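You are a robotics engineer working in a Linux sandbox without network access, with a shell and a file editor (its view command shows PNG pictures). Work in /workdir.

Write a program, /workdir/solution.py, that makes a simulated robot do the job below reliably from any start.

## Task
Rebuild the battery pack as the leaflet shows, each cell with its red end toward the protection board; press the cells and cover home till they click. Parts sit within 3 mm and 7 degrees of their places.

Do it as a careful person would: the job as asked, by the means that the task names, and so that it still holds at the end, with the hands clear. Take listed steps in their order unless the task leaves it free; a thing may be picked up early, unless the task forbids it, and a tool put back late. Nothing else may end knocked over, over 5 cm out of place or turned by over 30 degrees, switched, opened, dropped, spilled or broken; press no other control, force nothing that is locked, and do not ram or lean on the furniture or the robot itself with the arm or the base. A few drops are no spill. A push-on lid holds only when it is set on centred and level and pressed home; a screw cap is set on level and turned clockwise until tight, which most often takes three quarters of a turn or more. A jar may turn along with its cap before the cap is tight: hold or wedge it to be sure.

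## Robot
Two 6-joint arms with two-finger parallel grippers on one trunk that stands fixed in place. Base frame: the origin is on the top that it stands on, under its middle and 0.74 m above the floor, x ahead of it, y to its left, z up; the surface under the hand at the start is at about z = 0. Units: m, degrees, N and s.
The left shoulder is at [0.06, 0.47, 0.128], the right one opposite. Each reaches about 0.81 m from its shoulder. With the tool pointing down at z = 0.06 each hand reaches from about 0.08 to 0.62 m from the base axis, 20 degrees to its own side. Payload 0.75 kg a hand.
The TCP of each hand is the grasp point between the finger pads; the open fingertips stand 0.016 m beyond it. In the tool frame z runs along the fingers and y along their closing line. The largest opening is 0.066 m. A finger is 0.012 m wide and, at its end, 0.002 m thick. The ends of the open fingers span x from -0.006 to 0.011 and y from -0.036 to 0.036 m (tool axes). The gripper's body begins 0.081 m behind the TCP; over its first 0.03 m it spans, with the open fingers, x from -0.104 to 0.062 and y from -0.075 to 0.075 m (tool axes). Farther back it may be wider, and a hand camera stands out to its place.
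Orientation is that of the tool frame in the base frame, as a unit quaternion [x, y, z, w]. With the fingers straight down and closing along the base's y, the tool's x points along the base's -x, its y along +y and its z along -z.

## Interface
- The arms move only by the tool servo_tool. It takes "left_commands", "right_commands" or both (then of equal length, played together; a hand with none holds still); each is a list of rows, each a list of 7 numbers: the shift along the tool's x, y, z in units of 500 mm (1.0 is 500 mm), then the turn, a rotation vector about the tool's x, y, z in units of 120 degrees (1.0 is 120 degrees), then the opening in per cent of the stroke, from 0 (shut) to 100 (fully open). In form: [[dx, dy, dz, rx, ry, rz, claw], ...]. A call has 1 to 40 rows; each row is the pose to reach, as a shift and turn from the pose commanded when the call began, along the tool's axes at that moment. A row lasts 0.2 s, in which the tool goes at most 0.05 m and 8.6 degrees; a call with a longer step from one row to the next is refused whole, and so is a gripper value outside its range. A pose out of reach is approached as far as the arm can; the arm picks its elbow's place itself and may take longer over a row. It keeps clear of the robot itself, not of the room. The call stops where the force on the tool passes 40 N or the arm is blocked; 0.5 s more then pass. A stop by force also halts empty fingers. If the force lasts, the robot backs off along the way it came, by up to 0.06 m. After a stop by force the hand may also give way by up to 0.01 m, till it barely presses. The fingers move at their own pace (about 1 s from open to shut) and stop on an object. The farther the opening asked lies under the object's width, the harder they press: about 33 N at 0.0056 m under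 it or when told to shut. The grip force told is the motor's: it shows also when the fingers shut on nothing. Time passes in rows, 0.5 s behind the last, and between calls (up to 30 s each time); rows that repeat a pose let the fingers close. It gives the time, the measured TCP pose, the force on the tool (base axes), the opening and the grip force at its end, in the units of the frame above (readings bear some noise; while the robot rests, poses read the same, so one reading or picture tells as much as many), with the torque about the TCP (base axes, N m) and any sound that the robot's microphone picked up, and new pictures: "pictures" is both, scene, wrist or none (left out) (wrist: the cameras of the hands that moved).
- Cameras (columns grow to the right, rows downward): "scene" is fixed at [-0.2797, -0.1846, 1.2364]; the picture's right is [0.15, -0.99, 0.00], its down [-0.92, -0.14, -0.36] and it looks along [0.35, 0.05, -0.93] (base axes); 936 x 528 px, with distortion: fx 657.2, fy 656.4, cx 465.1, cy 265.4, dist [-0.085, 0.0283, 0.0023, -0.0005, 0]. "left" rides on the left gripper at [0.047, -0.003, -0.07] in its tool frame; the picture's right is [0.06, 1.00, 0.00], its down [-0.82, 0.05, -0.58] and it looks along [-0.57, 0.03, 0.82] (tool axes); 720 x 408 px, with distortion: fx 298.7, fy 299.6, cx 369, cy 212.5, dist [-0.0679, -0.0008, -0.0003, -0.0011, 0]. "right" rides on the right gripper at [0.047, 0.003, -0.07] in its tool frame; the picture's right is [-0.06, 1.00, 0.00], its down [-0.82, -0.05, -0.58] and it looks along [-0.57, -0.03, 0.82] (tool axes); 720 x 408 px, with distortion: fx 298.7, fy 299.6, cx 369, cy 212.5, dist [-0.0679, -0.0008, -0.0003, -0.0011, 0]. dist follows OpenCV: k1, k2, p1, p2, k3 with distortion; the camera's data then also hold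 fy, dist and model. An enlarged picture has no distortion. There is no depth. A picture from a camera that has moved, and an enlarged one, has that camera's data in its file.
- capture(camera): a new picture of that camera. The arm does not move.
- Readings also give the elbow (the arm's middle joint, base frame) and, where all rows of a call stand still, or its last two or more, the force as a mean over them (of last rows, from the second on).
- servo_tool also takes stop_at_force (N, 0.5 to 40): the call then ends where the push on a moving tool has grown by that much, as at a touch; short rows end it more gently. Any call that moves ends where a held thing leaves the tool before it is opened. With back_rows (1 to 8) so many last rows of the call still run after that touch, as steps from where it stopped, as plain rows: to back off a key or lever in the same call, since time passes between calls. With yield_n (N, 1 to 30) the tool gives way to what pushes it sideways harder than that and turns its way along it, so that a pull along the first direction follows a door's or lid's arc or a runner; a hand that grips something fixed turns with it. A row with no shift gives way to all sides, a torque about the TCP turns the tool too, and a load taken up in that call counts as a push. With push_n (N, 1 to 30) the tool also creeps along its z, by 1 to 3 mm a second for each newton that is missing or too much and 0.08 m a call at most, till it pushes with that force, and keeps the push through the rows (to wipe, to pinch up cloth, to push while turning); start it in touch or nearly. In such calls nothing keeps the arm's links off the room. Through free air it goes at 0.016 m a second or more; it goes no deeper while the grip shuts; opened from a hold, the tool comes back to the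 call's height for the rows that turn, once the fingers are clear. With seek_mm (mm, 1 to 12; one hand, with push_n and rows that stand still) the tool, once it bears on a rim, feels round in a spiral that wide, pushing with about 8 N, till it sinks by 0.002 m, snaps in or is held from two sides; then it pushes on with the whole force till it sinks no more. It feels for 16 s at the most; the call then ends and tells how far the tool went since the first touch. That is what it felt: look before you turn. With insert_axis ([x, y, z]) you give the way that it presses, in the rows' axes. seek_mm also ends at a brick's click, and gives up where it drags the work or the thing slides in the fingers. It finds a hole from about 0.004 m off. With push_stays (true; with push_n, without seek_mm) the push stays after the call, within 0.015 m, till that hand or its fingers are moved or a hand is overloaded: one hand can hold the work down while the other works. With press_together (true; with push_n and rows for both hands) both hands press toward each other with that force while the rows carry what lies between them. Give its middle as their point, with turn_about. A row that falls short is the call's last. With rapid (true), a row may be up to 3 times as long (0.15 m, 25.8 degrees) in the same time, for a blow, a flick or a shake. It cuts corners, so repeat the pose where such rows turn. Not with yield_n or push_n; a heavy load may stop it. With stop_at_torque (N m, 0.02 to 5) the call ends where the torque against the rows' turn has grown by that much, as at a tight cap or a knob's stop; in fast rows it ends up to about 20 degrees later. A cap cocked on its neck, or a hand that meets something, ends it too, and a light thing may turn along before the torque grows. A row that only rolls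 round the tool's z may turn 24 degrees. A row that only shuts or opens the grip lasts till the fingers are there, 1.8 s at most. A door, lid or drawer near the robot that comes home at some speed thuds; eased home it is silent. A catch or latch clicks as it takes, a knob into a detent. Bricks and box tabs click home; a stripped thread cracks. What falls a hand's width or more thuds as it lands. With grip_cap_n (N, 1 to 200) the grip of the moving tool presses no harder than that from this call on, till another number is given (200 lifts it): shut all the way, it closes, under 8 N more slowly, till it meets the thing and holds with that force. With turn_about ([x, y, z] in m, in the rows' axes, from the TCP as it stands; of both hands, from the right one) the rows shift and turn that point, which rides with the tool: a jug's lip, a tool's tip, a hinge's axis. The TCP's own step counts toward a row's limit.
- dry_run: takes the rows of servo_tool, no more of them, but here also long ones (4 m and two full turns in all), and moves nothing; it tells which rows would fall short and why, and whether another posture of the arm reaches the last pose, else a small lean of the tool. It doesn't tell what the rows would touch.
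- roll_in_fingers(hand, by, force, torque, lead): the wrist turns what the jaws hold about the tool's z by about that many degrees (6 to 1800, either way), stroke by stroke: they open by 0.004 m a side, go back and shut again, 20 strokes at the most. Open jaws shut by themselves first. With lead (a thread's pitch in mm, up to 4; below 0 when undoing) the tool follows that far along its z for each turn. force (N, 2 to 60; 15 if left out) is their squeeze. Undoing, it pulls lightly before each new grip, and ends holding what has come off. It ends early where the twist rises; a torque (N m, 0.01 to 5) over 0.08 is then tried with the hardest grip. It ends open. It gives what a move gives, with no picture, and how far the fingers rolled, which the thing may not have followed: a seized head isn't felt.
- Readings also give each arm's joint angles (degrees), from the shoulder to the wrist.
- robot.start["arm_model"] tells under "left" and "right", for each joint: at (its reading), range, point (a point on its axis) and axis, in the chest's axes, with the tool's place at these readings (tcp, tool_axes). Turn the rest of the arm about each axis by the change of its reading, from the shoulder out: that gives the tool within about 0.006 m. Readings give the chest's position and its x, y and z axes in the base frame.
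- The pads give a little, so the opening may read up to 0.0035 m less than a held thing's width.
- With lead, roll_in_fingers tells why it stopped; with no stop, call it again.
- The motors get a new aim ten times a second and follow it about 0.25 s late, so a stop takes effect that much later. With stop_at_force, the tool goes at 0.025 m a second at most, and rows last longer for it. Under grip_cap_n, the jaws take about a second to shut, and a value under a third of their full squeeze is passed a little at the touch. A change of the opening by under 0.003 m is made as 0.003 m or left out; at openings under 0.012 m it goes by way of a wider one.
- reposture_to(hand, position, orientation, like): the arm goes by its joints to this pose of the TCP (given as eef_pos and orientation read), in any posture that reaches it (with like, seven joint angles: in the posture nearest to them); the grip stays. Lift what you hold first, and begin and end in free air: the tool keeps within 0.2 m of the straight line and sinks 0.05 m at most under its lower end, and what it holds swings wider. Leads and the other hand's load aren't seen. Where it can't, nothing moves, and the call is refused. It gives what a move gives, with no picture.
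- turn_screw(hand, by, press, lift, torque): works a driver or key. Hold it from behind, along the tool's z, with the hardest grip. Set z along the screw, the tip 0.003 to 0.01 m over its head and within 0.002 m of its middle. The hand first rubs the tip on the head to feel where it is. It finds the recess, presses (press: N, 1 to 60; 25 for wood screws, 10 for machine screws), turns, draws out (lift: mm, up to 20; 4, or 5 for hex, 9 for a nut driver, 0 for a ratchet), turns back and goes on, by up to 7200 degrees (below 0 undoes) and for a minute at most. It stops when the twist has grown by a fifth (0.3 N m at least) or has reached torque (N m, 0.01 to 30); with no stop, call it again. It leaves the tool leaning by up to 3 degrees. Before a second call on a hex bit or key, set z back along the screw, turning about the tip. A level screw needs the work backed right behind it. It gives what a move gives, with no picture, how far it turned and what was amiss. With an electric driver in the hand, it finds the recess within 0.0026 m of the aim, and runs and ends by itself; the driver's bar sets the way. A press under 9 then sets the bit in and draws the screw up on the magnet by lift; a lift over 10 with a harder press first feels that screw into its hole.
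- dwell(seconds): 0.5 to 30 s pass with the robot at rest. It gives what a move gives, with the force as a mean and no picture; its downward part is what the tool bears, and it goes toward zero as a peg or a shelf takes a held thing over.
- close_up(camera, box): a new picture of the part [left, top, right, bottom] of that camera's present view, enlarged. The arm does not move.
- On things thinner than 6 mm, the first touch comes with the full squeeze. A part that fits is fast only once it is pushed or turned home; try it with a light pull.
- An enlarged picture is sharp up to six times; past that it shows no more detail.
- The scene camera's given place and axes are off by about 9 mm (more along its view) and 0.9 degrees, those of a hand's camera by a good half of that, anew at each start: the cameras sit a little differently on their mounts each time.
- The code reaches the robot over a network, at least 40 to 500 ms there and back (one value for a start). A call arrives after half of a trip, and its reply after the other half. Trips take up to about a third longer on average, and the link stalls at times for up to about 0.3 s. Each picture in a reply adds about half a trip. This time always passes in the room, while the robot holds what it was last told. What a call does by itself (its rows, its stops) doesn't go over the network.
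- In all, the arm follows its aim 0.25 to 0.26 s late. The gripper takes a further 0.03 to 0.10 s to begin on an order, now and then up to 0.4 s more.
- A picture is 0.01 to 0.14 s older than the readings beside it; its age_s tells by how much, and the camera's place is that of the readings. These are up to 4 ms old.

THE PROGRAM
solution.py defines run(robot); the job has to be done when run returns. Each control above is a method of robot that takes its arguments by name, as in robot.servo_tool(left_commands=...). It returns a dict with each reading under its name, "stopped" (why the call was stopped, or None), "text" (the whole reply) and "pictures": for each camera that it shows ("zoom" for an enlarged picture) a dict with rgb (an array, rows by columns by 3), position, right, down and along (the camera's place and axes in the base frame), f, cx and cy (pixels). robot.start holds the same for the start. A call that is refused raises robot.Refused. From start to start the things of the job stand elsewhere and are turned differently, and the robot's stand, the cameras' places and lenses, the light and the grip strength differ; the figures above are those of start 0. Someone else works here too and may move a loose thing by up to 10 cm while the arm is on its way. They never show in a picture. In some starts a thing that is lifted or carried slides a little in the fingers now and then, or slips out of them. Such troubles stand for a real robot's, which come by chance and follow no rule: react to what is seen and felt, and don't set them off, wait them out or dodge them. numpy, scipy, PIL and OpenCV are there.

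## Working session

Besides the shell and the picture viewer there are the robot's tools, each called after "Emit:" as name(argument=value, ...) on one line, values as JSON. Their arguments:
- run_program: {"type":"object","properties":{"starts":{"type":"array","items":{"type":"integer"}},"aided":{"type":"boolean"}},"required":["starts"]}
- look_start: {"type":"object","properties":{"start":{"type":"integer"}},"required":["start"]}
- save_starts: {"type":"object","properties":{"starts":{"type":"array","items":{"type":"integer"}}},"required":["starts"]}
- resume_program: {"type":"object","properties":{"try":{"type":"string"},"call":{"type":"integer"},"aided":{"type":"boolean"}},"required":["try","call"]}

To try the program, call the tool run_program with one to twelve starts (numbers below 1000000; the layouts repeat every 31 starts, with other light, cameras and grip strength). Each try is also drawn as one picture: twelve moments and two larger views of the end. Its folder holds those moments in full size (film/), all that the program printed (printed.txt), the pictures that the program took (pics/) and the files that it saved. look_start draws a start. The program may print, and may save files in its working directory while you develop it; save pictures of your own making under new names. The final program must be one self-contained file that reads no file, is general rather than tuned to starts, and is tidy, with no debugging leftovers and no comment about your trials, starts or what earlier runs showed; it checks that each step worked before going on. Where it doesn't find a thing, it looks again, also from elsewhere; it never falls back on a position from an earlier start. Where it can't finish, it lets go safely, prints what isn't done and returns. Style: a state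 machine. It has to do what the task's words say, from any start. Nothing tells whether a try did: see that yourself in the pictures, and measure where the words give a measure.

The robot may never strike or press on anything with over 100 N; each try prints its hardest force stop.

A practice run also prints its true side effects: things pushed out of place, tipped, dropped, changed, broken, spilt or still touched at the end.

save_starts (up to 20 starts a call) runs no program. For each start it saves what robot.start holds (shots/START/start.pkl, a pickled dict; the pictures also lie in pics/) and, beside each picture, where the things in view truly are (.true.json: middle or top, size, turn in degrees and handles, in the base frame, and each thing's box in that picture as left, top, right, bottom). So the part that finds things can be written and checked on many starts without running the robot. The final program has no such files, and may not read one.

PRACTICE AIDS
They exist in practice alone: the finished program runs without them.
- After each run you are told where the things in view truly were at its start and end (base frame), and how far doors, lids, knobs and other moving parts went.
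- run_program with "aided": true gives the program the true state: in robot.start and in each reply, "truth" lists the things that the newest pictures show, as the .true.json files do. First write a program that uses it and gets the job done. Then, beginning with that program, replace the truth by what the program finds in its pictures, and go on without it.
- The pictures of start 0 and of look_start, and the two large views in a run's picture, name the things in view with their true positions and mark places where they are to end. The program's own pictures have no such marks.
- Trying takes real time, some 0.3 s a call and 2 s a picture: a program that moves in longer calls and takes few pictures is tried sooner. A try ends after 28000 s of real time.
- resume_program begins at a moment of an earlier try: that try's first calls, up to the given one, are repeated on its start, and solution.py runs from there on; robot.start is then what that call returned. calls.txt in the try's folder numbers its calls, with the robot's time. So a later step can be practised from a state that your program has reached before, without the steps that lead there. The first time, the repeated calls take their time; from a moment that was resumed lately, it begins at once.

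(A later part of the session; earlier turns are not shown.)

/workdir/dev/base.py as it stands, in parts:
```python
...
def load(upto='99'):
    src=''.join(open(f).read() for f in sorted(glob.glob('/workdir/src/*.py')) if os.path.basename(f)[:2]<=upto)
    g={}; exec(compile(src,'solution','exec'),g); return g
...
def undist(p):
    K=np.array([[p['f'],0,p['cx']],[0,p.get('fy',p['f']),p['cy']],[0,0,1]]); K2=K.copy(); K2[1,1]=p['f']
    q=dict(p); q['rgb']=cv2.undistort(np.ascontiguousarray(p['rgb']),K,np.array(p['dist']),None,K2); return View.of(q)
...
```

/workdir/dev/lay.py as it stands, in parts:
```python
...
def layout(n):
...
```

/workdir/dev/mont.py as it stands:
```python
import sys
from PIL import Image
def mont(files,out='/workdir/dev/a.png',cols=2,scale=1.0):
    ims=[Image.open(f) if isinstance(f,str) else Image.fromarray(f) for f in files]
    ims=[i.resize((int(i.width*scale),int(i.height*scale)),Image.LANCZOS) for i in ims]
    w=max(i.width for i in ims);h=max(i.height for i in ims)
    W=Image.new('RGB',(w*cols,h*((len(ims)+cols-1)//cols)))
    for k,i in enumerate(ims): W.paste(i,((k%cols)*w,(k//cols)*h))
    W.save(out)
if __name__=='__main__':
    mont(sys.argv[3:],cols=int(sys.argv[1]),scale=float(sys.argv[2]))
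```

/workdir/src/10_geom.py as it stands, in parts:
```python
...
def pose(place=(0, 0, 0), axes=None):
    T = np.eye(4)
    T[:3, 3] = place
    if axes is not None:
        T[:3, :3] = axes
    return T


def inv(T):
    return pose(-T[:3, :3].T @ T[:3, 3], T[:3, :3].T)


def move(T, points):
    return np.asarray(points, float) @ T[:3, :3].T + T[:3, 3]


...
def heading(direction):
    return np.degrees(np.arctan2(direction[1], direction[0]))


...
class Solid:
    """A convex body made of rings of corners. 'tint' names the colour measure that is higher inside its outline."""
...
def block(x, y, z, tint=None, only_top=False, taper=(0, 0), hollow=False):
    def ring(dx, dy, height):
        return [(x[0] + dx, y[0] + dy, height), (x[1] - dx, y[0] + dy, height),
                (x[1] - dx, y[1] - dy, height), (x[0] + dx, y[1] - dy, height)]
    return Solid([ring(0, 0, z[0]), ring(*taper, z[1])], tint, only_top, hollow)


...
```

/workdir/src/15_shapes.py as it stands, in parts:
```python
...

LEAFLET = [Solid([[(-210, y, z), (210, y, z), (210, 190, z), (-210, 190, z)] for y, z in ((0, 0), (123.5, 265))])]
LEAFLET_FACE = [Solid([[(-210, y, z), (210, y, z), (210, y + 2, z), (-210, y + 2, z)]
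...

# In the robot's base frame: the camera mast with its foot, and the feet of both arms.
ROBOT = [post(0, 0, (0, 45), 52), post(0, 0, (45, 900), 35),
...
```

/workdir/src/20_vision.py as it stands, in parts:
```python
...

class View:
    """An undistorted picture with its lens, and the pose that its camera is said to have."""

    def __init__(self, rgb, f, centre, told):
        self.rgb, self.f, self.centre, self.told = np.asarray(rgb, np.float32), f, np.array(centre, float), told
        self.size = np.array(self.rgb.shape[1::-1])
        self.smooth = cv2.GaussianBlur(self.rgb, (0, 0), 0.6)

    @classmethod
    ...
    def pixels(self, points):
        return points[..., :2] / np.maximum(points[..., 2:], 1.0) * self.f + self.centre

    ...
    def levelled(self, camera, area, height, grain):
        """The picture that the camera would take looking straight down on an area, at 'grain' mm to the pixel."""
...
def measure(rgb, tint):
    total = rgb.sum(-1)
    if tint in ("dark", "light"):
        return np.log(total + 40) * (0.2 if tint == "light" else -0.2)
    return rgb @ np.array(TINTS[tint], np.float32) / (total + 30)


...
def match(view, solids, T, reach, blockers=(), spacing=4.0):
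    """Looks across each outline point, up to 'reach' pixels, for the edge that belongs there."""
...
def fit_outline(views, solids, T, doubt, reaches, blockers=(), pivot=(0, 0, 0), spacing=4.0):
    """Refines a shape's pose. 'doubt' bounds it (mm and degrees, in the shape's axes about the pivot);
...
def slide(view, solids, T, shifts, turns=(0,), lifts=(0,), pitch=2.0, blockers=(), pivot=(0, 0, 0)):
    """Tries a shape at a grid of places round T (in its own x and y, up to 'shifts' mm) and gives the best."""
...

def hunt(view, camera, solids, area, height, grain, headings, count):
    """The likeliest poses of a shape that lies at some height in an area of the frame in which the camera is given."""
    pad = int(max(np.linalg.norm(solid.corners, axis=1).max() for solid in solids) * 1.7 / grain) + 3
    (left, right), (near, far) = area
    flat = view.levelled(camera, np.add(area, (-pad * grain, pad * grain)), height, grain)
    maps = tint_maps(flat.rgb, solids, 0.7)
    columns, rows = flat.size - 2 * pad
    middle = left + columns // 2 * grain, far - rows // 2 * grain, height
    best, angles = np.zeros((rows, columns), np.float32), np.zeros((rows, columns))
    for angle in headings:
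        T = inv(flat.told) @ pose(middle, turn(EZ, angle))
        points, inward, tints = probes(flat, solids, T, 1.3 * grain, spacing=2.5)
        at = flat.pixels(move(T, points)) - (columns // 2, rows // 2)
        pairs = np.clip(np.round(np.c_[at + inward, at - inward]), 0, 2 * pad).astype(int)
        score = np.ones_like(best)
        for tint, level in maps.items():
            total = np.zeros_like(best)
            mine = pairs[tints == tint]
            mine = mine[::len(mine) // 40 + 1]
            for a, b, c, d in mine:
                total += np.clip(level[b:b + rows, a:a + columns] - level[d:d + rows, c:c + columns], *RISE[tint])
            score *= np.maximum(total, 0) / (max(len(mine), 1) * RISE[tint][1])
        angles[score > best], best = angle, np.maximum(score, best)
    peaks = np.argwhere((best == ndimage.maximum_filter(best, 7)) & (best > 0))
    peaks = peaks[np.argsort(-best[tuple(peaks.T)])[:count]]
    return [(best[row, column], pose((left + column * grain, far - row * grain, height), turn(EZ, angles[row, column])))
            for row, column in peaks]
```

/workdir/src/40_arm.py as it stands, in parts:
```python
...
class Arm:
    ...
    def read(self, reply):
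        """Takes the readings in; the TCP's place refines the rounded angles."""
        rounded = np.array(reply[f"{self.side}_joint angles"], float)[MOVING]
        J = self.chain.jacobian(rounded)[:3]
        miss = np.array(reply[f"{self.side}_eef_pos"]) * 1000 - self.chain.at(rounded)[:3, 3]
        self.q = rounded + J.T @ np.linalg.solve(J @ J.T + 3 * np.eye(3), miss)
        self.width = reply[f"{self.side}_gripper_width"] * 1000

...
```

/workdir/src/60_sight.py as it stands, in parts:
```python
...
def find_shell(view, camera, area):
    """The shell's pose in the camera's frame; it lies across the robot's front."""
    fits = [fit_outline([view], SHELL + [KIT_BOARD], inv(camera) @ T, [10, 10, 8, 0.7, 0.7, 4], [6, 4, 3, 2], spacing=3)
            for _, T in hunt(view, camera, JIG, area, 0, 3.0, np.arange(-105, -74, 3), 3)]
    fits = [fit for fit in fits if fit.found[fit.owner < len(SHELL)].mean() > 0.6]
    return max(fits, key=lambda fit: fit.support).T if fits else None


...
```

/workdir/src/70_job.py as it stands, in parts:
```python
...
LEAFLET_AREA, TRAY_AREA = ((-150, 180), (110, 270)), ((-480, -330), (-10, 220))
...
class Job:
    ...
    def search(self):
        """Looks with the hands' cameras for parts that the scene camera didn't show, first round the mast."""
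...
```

View /workdir/dev/a.png

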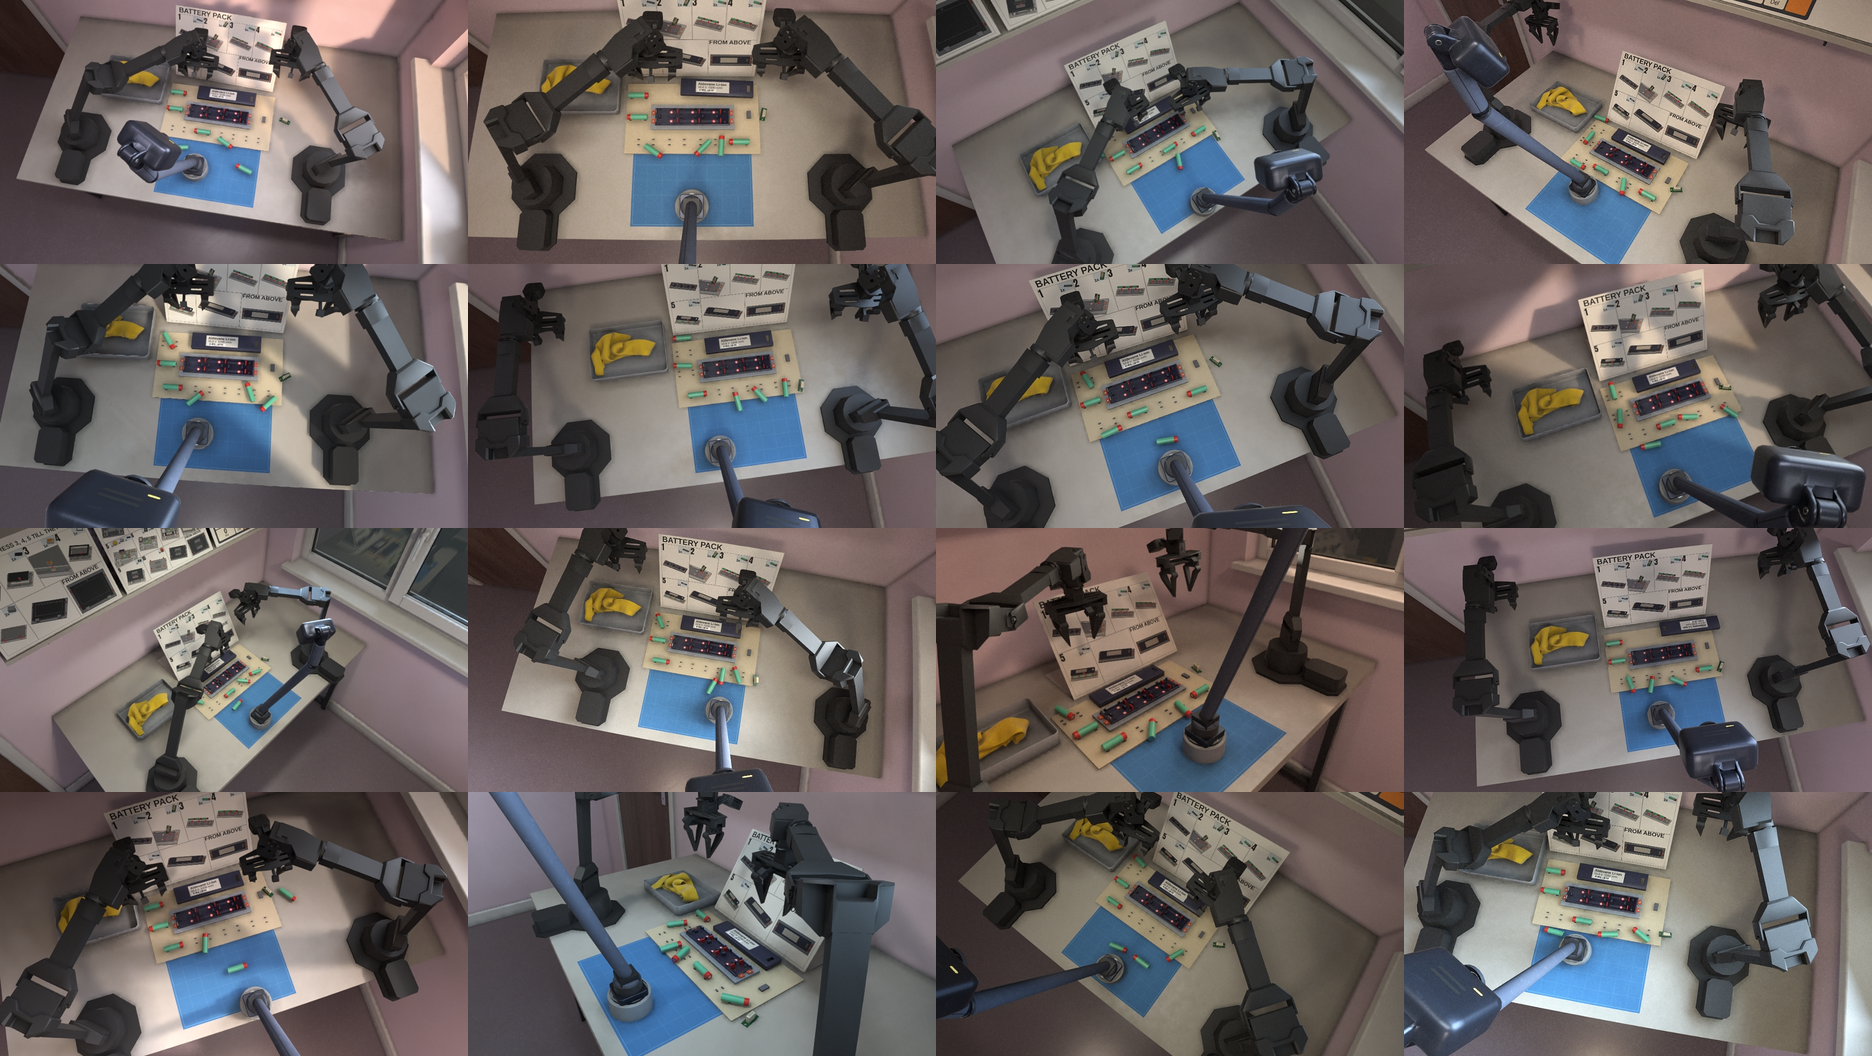

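```bash
cd /workdir/dev; cat > t19.py <<'E'
from base import *
from lay import layout
from scipy.optimize import minimize
D=[]
for n in range(34):
    st=pickle.load(open(f'../shots/{n}/start.pkl','rb')); v=undist(st['pictures']['scene']); l=layout(n)
    T=find_shell(v,v.told,((-50,600),(-370,370))); C=inv(T)
    print(n,v.told[:3,3].round(),C[:3,3].round(),'tray',l['tray'][:2,3].round(),'leaf',l['leaflet'][:3,3].round(), round(heading(l['leaflet'][:3,0])))
    D.append((n,v,C,l))
pickle.dump([(n,C) for n,v,C,l in D],open('cams.pkl','wb'))
def leaf(p): return [Solid([[(-p[0], y, z), (p[0], y, z), (p[0], y + 2, z), (-p[0], y + 2, z)] for y, z in ((p[1], 2), (p[2], p[3]))], "light")]
def tray(p,t='dark'): return [block((-p[0],p[0]),(-p[1],p[1]),(0,40),t,taper=(p[2],p[2]))]
def sup(solids,key,off,w=1.2):
    out=[]
    for n,v,C,l in D:
        T=inv(C)@pose((*(l[key][:2,3]+off),0))
        tags,pts,inw,tg,s=match(v,solids,T,3); m=((tg-v.pixels(move(T,pts)))*inw).sum(1)
        out.append((s*np.exp(-(m/w)**2)).mean())
    return np.array(out)
r=minimize(lambda p:-sup(leaf(p),'leaflet',(0,-96.5),1.8).mean(),[210,0,135,262],method='Powell',options=dict(xtol=.01,maxfev=250)); print(r.x,r.fun); print(sup(leaf(r.x),'leaflet',(0,-96.5)))
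for t in ('dark','grey'):
    r=minimize(lambda p:-sup(tray(p,t),'tray',(0,0),1.8).mean(),[133,93,0],method='Powell',options=dict(xtol=.01,maxfev=120)); print(r.x,r.fun); print(sup(tray(r.x,t),'tray',(0,0)))
E
python t19.py
```

```text
0 [-280. -185. 1236.] [ 147. -528. 1233.] tray [-375.  105.] leaf [  1. 249. 133.] -3
1 [-34. 196. 908.] [-140. -363.  908.] tray [-375.  105.] leaf [  0. 245. 133.] 0
2 [  4. -29. 947.] [  30. -259.  950.] tray [-375.  105.] leaf [  0. 245. 133.] 0
3 [-210. -496.  776.] [ 397. -533.  770.] tray [-375.  105.] leaf [  0. 245. 133.] 0
4 [-161.  252. 1226.] [-254. -487. 1227.] tray [-375.  105.] leaf [ 14. 242. 133.] -2
5 [-167.  278. 1024.] [-333. -394. 1017.] tray [-375.  105.] leaf [  5. 246. 133.] 3
6 [-298. -401.  913.] [ 355. -482.  915.] tray [-375.  105.] leaf [ 25. 244. 133.] 1
7 [ -36. -296.  998.] [ 258. -315.  985.] tray [-375.  105.] leaf [  0. 245. 133.] 0
8 [ -60. -103.  941.] [  67. -296.  944.] tray [-375.  105.] leaf [ 13. 247. 133.] -2
9 [ -78. -325.  948.] [ 270. -321.  948.] tray [-375.  105.] leaf [  0. 245. 133.] 0
10 [ -24.   50. 1078.] [-163. -310. 1060.] tray [-375.  105.] leaf [  0. 245. 133.] 0
11 [-165. -116. 1040.] [  71. -415. 1036.] tray [-375.  105.] leaf [ -6. 240. 133.] -1
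12 [-55.  30. 913.] [ -41. -347.  909.] tray [-375.  105.] leaf [ -2. 243. 133.] -1
13 [-171.  126. 1259.] [-149. -474. 1266.] tray [-375.  105.] leaf [ 49. 246. 133.] -3
14 [-129.  182. 1035.] [-275. -414. 1035.] tray [-375.  105.] leaf [  0. 245. 133.] 0
15 [-98. 103. 979.] [ -55. -282.  979.] tray [-375.  105.] leaf [  0. 245. 133.] 0
16 [-429.  636. 1378.] [-663. -711. 1375.] tray [-375.  105.] leaf [ 28. 237. 133.] -1
17 [-120.  240.  909.] [-124. -401.  897.] tray [-375.  105.] leaf [  7. 236. 133.] 0
18 [-24.  58. 982.] [  39. -263.  997.] tray [-375.  105.] leaf [ 10. 240. 133.] 0
19 [-252. -341.  738.] [ 439. -472.  738.] tray [-375.  105.] leaf [ 19. 246. 133.] 3
20 [-367.  446.  576.] [-448. -585.  573.] tray [-375.  105.] leaf [ 74. 243. 133.] 1
21 [-242.  468.  681.] [-426. -523.  683.] tray [-375.  105.] leaf [ 16. 242. 133.] -3
22 [ -94.  107. 1121.] [-159. -339. 1121.] tray [-375.  105.] leaf [-520.  306.  723.] 0
23 [-237.  638. 1007.] [-648. -536. 1009.] tray [-375.  105.] leaf [  0. 245. 133.] 0
24 [ 28.  76. 942.] [ -18. -309.  946.] tray [-375.  105.] leaf [ -5. 243. 133.] 2
25 [ -22. -263.  942.] [ 217. -263.  948.] tray [-375.  105.] leaf [ 34. 247. 133.] 1
26 [-165. -542.  568.] [ 587. -442.  555.] tray [-375.  105.] leaf [ -7. 242. 133.] -2
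27 [-129.  225. 1078.] [-280. -370. 1067.] tray [-375.  105.] leaf [  0. 245. 133.] 0
28 [  20. -234.  944.] [ 243. -271.  955.] tray [-375.  105.] leaf [ 62. 248. 133.] 1
29 [-111.   75. 1128.] [  16. -296. 1124.] tray [-375.  105.] leaf [ 37. 249. 133.] 2
30 [ -82. -205.  968.] [ 162. -259.  967.] tray [-375.  105.] leaf [-13. 248. 133.] 0
31 [ -44.  247. 1090.] [-305. -287. 1098.] tray [-375.  105.] leaf [-520.  306.  723.] 0
32 [-222.  521.  604.] [-467. -528.  595.] tray [-375.  105.] leaf [  0. 245. 133.] 0
33 [ -43. -128.  925.] [ 137. -326.  943.] tray [-375.  105.] leaf [  0. 245. 133.] 0
[211.05   2.08 150.71 263.44] -0.5628115693006487
[0.23 0.67 0.45 0.66 0.33 0.27 0.77 0.83 0.17 0.67 0.86 0.53 0.35 0.28 0.69 0.79 0.58 0.69 0.71 0.17 0.33 0.14 0.01 0.53 0.29 0.53 0.21 0.9  0.56 0.53 0.78 0.01 0.41
 0.53]
[132.98  93.16   1.36] -0.27393341459331194
[0.15 0.13 0.2  0.52 0.29 0.36 0.53 0.22 0.03 0.13 0.19 0.2  0.16 0.16 0.32 0.33 0.22 0.02 0.17 0.69 0.24 0.2  0.12 0.14 0.08 0.09 0.47 0.51 0.25 0.27 0.07 0.28 0.2
 0.11]
[133.39  92.68  -0.68] -0.056149775852156865
[0.03 0.06 0.01 0.04 0.04 0.04 0.09 0.03 0.04 0.01 0.06 0.02 0.03 0.04 0.02 0.06 0.04 0.03 0.05 0.01 0.03 0.05 0.03 0.07 0.02 0.05 0.11 0.06 0.01 0.06 0.08 0.09 0.06
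 0.01]
```

```bash
cd /workdir/dev; cat > t20.py <<'E'
from base import *
C=dict(pickle.load(open('cams.pkl','rb'))); ims=[]
for n in (2,3,6,10,14,16,18,19,22,26,27,31):
    st=pickle.load(open(f'../shots/{n}/start.pkl','rb')); v=undist(st['pictures']['scene'])
    f=v.levelled(C[n],((-540,-210),(-20,230)),40,1.1)
    g=measure(f.rgb,'grey'); g=cv2.GaussianBlur(g,(0,0),1); g=np.clip((g-np.median(g))*2500+128,0,255)
    ims+= [np.clip(f.rgb*150/np.median(f.rgb),0,255).astype(np.uint8),np.dstack([g]*3).astype(np.uint8)]
mont(ims,cols=6)
E
python t20.py
```

```text
(no output)
```

View /workdir/dev/a.png

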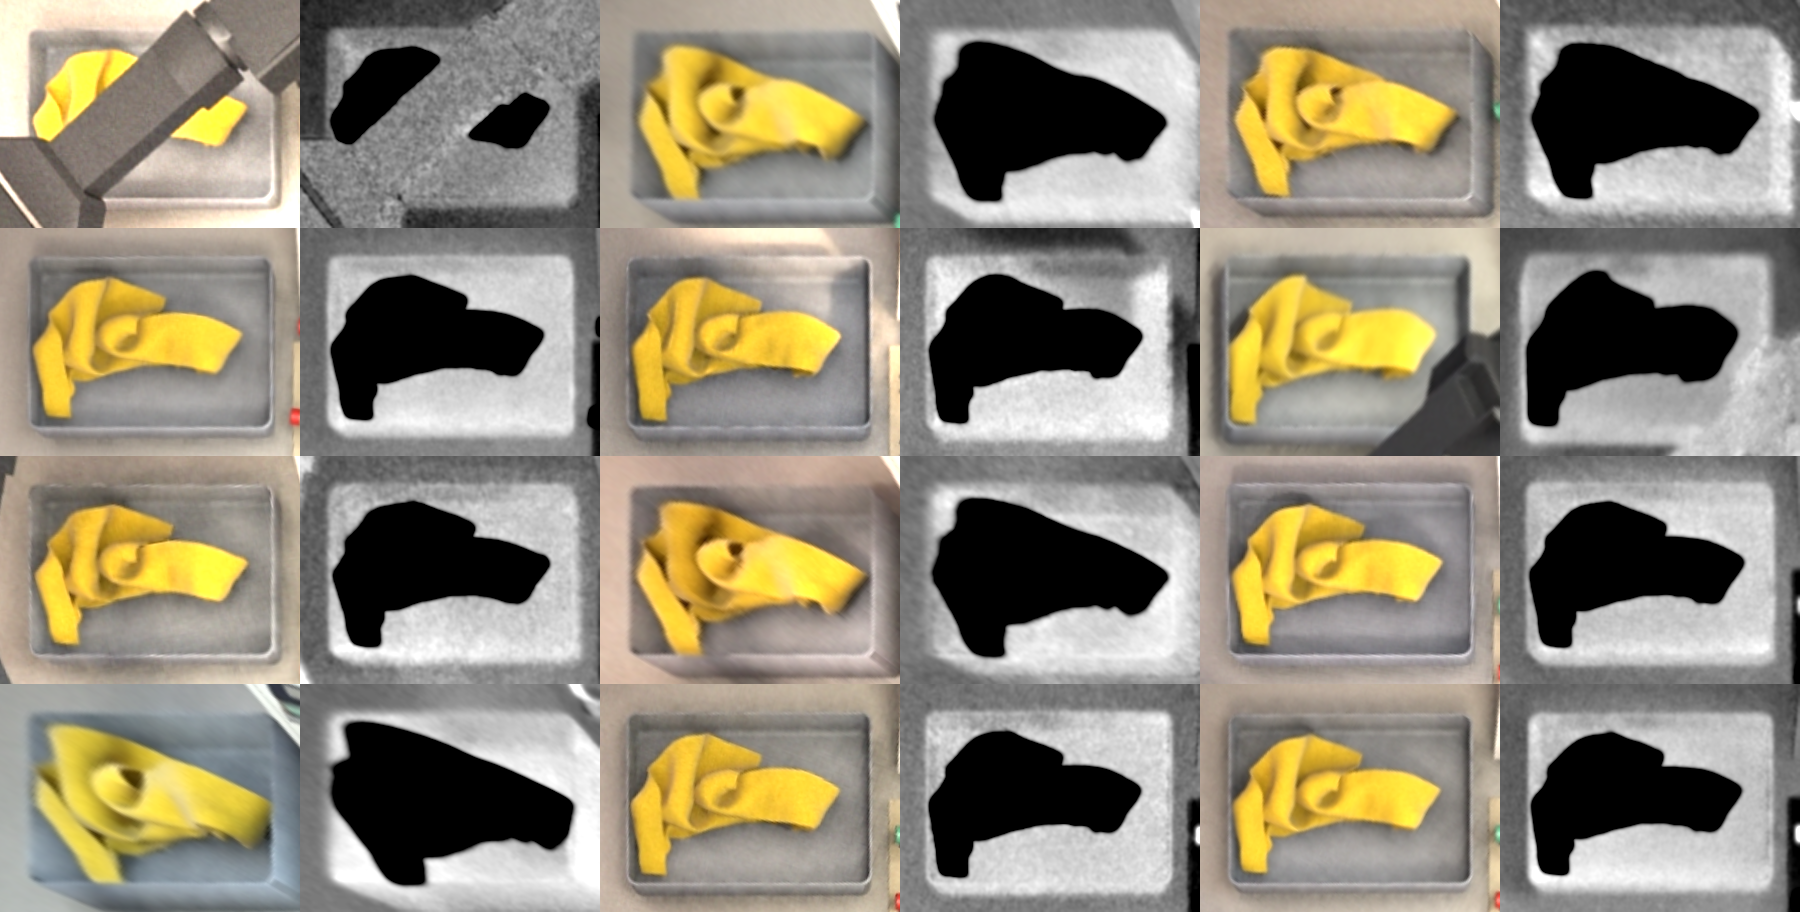

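```bash
cd /workdir; python - <<'E'
p='src/15_shapes.py'; s=open(p).read()
a=s.index('LEAFLET = '); b=s.index("# In the robot's base frame")
s=s[:a]+'''LEAFLET = [Solid([[(-211, y, z), (211, y, z), (211, 193, z), (-211, 193, z)] for y, z in ((0, 0), (150, 265))])]
LEAFLET_FACE = [Solid([[(-211, y, z), (211, y, z), (211, y + 2, z), (-211, y + 2, z)]
                       for y, z in ((2, 2), (151, 263.5))], "light")]
TRAY = [block((-134.5, 134.5), (-94.5, 94.5), (0, 40), "bluish"), block((-125, 105), (-80, 85), (40, 55))]

'''+s[b:]
open(p,'w').write(s)
p='src/20_vision.py'; s=open(p).read()
a=s.index('TINTS = '); b=s.index("class View")
s=s[:a]+'''TINTS = {"red": (1, -1, 0), "green": (-0.5, 1, -0.5), "grey": (-1, 0, 1), "bluish": (-3, 0, 3), "beige": (1, 0, -1)}
# The least and the most that a step in a colour measure counts for in a search.
RISE = {"red": (-0.1, 0.2), "green": (-0.04, 0.08), "grey": (-0.03, 0.06), "bluish": (-0.02, 0.07),
        "beige": (-0.03, 0.06), "dark": (-0.04, 0.08), "light": (-0.04, 0.08)}


'''+s[b:]
s=s.replace("\n\n\n\n\ndef hunt","\n\n\ndef hunt")
open(p,'w').write(s)
E
cd dev; cat > t21.py <<'E'
from base import *
from lay import layout
C=dict(pickle.load(open('cams.pkl','rb')))
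for n in range(34):
    st=pickle.load(open(f'../shots/{n}/start.pkl','rb')); v=undist(st['pictures']['scene']); l=layout(n); o=[]
    for sol,area,tr in ((TRAY[:1],TRAY_AREA,l['tray'][:2,3]),(LEAFLET_FACE,LEAFLET_AREA,l['leaflet'][:2,3]-(0,96.5))):
        c=hunt(v,C[n],sol,area,0,3.0,np.arange(-12,12.1,1.5),4)
        fs=[fit_outline([v],sol,inv(C[n])@T,[5,5,.5,.1,.1,2],[5,4,3],spacing=3) for _,T in c]
        b=int(np.argmax([f.support for f in fs]))
        o.append('%.2f %s %4.1f 2nd %.2f | fit %d %.2f %s'%(c[0][0],(c[0][1][:2,3]-tr).round(),heading(c[0][1][:3,0]),c[1][0],b,fs[b].support,((C[n]@fs[b].T)[:2,3]-tr).round()))
    print('%2d %-62s %s'%(n,*o))
E
python t21.py
```

```text
 0 0.61 [-3.  4.]  0.0 2nd 0.41 | fit 1 0.27 [-90.  -1.]          0.47 [-4. -5.] -1.5 2nd 0.34 | fit 0 0.84 [-5.  0.]
 1 0.63 [-3.  1.]  0.0 2nd 0.44 | fit 0 0.35 [-4. -1.]            0.50 [ -3. -14.]  0.0 2nd 0.32 | fit 0 0.22 [ -4. -14.]
 2 0.50 [-3. -2.] -3.0 2nd 0.39 | fit 0 0.30 [-1. -3.]            0.36 [ -9. -10.] -3.0 2nd 0.32 | fit 2 0.47 [16. 76.]
 3 0.60 [-0.  1.]  1.5 2nd 0.30 | fit 0 0.42 [-1.  1.]            0.44 [  6. -16.]  1.5 2nd 0.37 | fit 1 0.49 [-5. -0.]
 4 0.56 [-3.  1.] -1.5 2nd 0.38 | fit 0 0.53 [-3. -2.]            0.64 [ -5. -10.] -1.5 2nd 0.34 | fit 0 0.38 [ -3. -10.]
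 5 0.77 [-0.  4.]  0.0 2nd 0.47 | fit 0 0.59 [-2.  7.]            0.67 [  4. -14.]  3.0 2nd 0.41 | fit 0 0.44 [  5. -10.]
 6 0.69 [-3.  4.] -1.5 2nd 0.38 | fit 0 0.52 [-1.  2.]            0.69 [  5. -18.]  0.0 2nd 0.55 | fit 1 0.97 [1. 0.]
 7 0.47 [18.  4.]  0.0 2nd 0.40 | fit 0 0.50 [18.  5.]            0.48 [ -6. -10.] -3.0 2nd 0.40 | fit 1 0.41 [-1. 79.]
 8 0.60 [-18.   1.]  1.5 2nd 0.60 | fit 0 0.49 [-17.   2.]        0.30 [92. 51.] 12.0 2nd 0.29 | fit 3 0.29 [ 40. -26.]
 9 0.41 [21.  4.]  0.0 2nd 0.34 | fit 0 0.40 [19.  6.]            0.43 [-3.  2.]  1.5 2nd 0.41 | fit 0 0.84 [-1.  1.]
10 0.89 [-3.  1.]  0.0 2nd 0.61 | fit 0 0.50 [-2.  0.]            0.46 [-0.  2.]  0.0 2nd 0.38 | fit 0 0.98 [0. 0.]
11 0.78 [-6.  4.]  0.0 2nd 0.43 | fit 0 0.55 [-3.  2.]            0.69 [ -6. -15.] -1.5 2nd 0.53 | fit 1 0.97 [-3.  0.]
12 0.59 [-0.  1.]  0.0 2nd 0.48 | fit 1 0.28 [20.  5.]            0.36 [-34.  99.] -6.0 2nd 0.31 | fit 2 0.27 [-44. -21.]
13 0.57 [3. 1.]  0.0 2nd 0.49 | fit 1 0.36 [21. -1.]              0.46 [ -4. -14.] -3.0 2nd 0.41 | fit 2 0.76 [-5. -2.]
14 0.84 [-3.  4.]  0.0 2nd 0.53 | fit 0 0.65 [-3. -0.]            0.42 [-0.  2.]  0.0 2nd 0.38 | fit 0 0.77 [-0.  0.]
15 0.72 [-3.  4.] -1.5 2nd 0.54 | fit 0 0.57 [-2.  1.]            0.42 [-0.  2.]  1.5 2nd 0.35 | fit 0 0.82 [-0. -0.]
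16 0.69 [-3.  4.]  0.0 2nd 0.43 | fit 0 0.62 [-2. -0.]            0.62 [-1. -8.] -1.5 2nd 0.38 | fit 0 0.33 [ -4. -12.]
17 0.59 [-3.  4.]  0.0 2nd 0.49 | fit 0 0.42 [-4.  5.]            0.38 [-4.  2.]  0.0 2nd 0.35 | fit 0 0.77 [0. 1.]
18 0.74 [-3.  1.]  1.5 2nd 0.52 | fit 0 0.53 [-0. -0.]            0.61 [  2. -17.]  0.0 2nd 0.42 | fit 0 0.36 [  5. -21.]
19 0.50 [-9.  4.] -1.5 2nd 0.30 | fit 0 0.29 [-5.  2.]            0.45 [2. 1.]  3.0 2nd 0.44 | fit 0 0.78 [5. 0.]
20 0.41 [3. 4.]  1.5 2nd 0.33 | fit 0 0.49 [-0.  7.]              0.48 [37. 85.] -10.5 2nd 0.47 | fit 0 0.12 [35. 85.]
21 0.51 [3. 1.]  0.0 2nd 0.35 | fit 0 0.35 [1. 2.]                0.35 [ 65. 119.]  1.5 2nd 0.34 | fit 2 0.15 [ 81. 104.]
22 0.77 [-0.  4.]  0.0 2nd 0.51 | fit 0 0.61 [-1.  3.]            0.68 [517. -72.]  0.0 2nd 0.41 | fit 0 0.33 [516. -70.]
23 0.72 [-0.  4.]  0.0 2nd 0.46 | fit 0 0.32 [-0.  6.]            0.59 [ -3. -14.]  0.0 2nd 0.44 | fit 2 0.85 [3. 1.]
24 0.56 [-0.  4.]  1.5 2nd 0.41 | fit 0 0.36 [-2.  5.]            0.46 [ -7. -24.]  0.0 2nd 0.44 | fit 0 0.37 [ -5. -22.]
25 0.41 [-6.  4.]  0.0 2nd 0.41 | fit 1 0.40 [19.  5.]            0.36 [ 2. -0.]  0.0 2nd 0.34 | fit 0 0.76 [1. 0.]
26 0.53 [-6.  4.]  0.0 2nd 0.33 | fit 0 0.51 [-3.  3.]            0.46 [-11.   1.]  0.0 2nd 0.40 | fit 0 0.62 [-6.  1.]
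27 0.79 [-3.  4.]  1.5 2nd 0.52 | fit 0 0.52 [-3.  0.]            0.62 [ -3. -14.]  0.0 2nd 0.49 | fit 1 1.00 [0. 0.]
28 0.47 [-9.  4.]  0.0 2nd 0.43 | fit 0 0.36 [-11.   6.]          0.50 [ 10. -16.]  0.0 2nd 0.35 | fit 2 0.31 [ 3. 88.]
29 0.81 [-3.  1.]  0.0 2nd 0.57 | fit 0 0.52 [-0.  1.]            0.60 [ 2. -5.]  0.0 2nd 0.33 | fit 0 1.00 [ 3. -0.]
30 0.55 [-3.  4.]  0.0 2nd 0.41 | fit 1 0.29 [-60.  14.]          0.38 [-5. -2.]  0.0 2nd 0.30 | fit 0 0.87 [-0. -0.]
31 0.84 [3. 1.]  0.0 2nd 0.58 | fit 0 0.69 [-1. -1.]              0.60 [514. -69.] -1.5 2nd 0.52 | fit 0 0.43 [516. -67.]
32 0.32 [ 6. 25.] -1.5 2nd 0.32 | fit 1 0.24 [  5. -97.]          0.51 [6. 2.]  0.0 2nd 0.43 | fit 0 0.60 [3. 1.]
33 0.55 [-3.  1.]  0.0 2nd 0.37 | fit 0 0.32 [-1. -0.]            0.36 [141.  82.] -1.5 2nd 0.32 | fit 1 0.27 [103.  83.]
```

```bash
cd /workdir; sed -i 's/TRAY = \[block((-134.5, 134.5), (-94.5, 94.5), (0, 40), "bluish")/TRAY = [block((-133.5, 133.5), (-93.5, 93.5), (0, 40), "bluish")/' src/15_shapes.py; cd dev; cat > t21.py <<'E'
from base import *
from lay import layout
C=dict(pickle.load(open('cams.pkl','rb')))
def ff(view,camera,solids,area):
    area=np.array(area,float); fits=[]
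    for pitch in (3,5):
        T=slide(view,solids,inv(camera)@pose((*area.mean(1),0)),np.ptp(area,axis=1)/2,np.arange(-9,9.1,1.5),pitch=pitch)
        fits.append(fit_outline([view],solids,T,[5,5,.5,.1,.1,2],[6,4,3],spacing=3))
    return fits
for n in range(34):
    st=pickle.load(open(f'../shots/{n}/start.pkl','rb')); v=undist(st['pictures']['scene']); l=layout(n); o=[]; t=time.time()
    for sol,area,tr in ((TRAY[:1],TRAY_AREA,l['tray'][:2,3]),(LEAFLET_FACE,LEAFLET_AREA,l['leaflet'][:2,3]-(0,96.5))):
        o.append(' '.join('%.2f %-12s'%(f.support,((C[n]@f.T)[:2,3]-tr).round()) for f in ff(v,C[n],sol,area)))
    print('%2d %-42s %s'%(n,*o),round(time.time()-t,1))
E
python t21.py
```

```text
 0 0.35 [-2. -0.]    0.29 [-6.  7.]           0.84 [-6.  1.]    0.84 [-6.  1.]    1.8
 1 0.52 [-1. -0.]    0.47 [-1. -1.]           0.74 [0. 0.]      0.74 [0. 0.]      2.3
 2 0.34 [-8. -1.]    0.35 [-8. -1.]           0.47 [17. 76.]    0.42 [15. 79.]    1.9
 3 0.82 [ 0. -1.]    0.78 [-1. -1.]           0.74 [ 0. -0.]    0.74 [ 0. -0.]    2.1
 4 0.46 [-1. -1.]    0.46 [-3. -1.]           0.78 [-4.  0.]    0.78 [-4.  0.]    2.2
 5 0.66 [-2.  1.]    0.66 [-2.  1.]           0.98 [6. 0.]      0.98 [6. 0.]      2.6
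 6 0.82 [-1.  0.]    0.83 [-1.  0.]           0.97 [1. 0.]      0.97 [1. 0.]      2.0
 7 0.49 [19.  4.]    0.41 [19.  4.]           0.92 [ 0. -0.]    0.92 [ 0. -0.]    1.8
 8 0.48 [-16.   2.]  0.47 [-16.   2.]         0.65 [-5.  1.]    0.29 [142.  76.]  1.7
 9 0.39 [20.  4.]    0.41 [20.  5.]           0.84 [-1.  1.]    0.84 [-1.  1.]    1.6
10 0.67 [1. 1.]      0.63 [1. 1.]             0.98 [0. 0.]      0.98 [0. 0.]      1.8
11 0.59 [-4.  2.]    0.59 [-4.  2.]           0.97 [-3.  0.]    0.97 [-3.  0.]    2.0
12 0.33 [ 1. -1.]    0.33 [ 1. -1.]           0.65 [-1.  1.]    0.40 [-20.  95.]  2.0
13 0.45 [-2. -3.]    0.41 [ 1. -2.]           0.76 [-5. -2.]    0.76 [-5. -2.]    2.2
14 0.67 [-2. -0.]    0.38 [-2.  6.]           0.77 [-0.  0.]    0.77 [-0.  0.]    2.5
15 0.63 [-4. -0.]    0.60 [-5.  1.]           0.82 [-0. -0.]    0.82 [-0. -0.]    1.7
16 0.65 [-2.  0.]    0.63 [-2.  0.]           0.86 [-0.  2.]    0.86 [-0.  2.]    1.7
17 0.48 [-2.  4.]    0.49 [-2.  4.]           0.77 [0. 1.]      0.77 [0. 1.]      2.2
18 0.52 [0. 1.]      0.53 [2. 1.]             0.84 [-0. -1.]    0.84 [-0. -1.]    2.1
19 0.70 [-1. -0.]    0.44 [-11.   0.]         0.78 [5. 0.]      0.78 [5. 0.]      2.3
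20 0.48 [1. 5.]      0.32 [ 3. -4.]           0.73 [ 4. -1.]    0.73 [ 4. -1.]    2.6
21 0.30 [  11. -111.] 0.29 [4. 0.]            0.42 [-3. -1.]    0.18 [ 61. 116.]  2.5
22 0.62 [-0.  3.]    0.71 [-1.  3.]           1.00 [520. -62.]  1.00 [520. -62.]  2.1
23 0.58 [-1. -1.]    0.60 [-1. -0.]           0.86 [3. 0.]      0.86 [3. 1.]      2.1
24 0.41 [-3.  1.]    0.41 [-3.  5.]           0.38 [18. 93.]    0.42 [24. 82.]    1.8
25 0.45 [-1.  3.]    0.49 [-0.  2.]           0.50 [ 4. 74.]    0.46 [ 6. 78.]    1.3
26 0.76 [-2. -0.]    0.74 [-1.  1.]           0.62 [-6.  1.]    0.62 [-6.  1.]    2.4
27 0.81 [-2. -1.]    0.82 [-2. -1.]           1.00 [0. 0.]      1.00 [0. 0.]      2.2
28 0.28 [  20. -118.] 0.26 [  20. -117.]      0.82 [ 2. -1.]    0.82 [ 2. -1.]    1.9
29 0.60 [-1.  1.]    0.60 [-6.  0.]           1.00 [ 3. -0.]    1.00 [ 3. -0.]    1.9
30 0.39 [-6. 13.]    0.40 [-5. 13.]           0.87 [-0. -0.]    0.87 [-0. -0.]    1.7
31 0.66 [-1. -0.]    0.66 [-1. -0.]           1.00 [516. -58.]  1.00 [516. -58.]  2.3
32 0.25 [ 3. -3.]    0.26 [ 4. -3.]           0.60 [3. 1.]      0.60 [3. 1.]      2.7
33 0.36 [-2.  0.]    0.37 [-2. -0.]           0.80 [-1. -1.]    0.58 [-4. -9.]    1.8
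```

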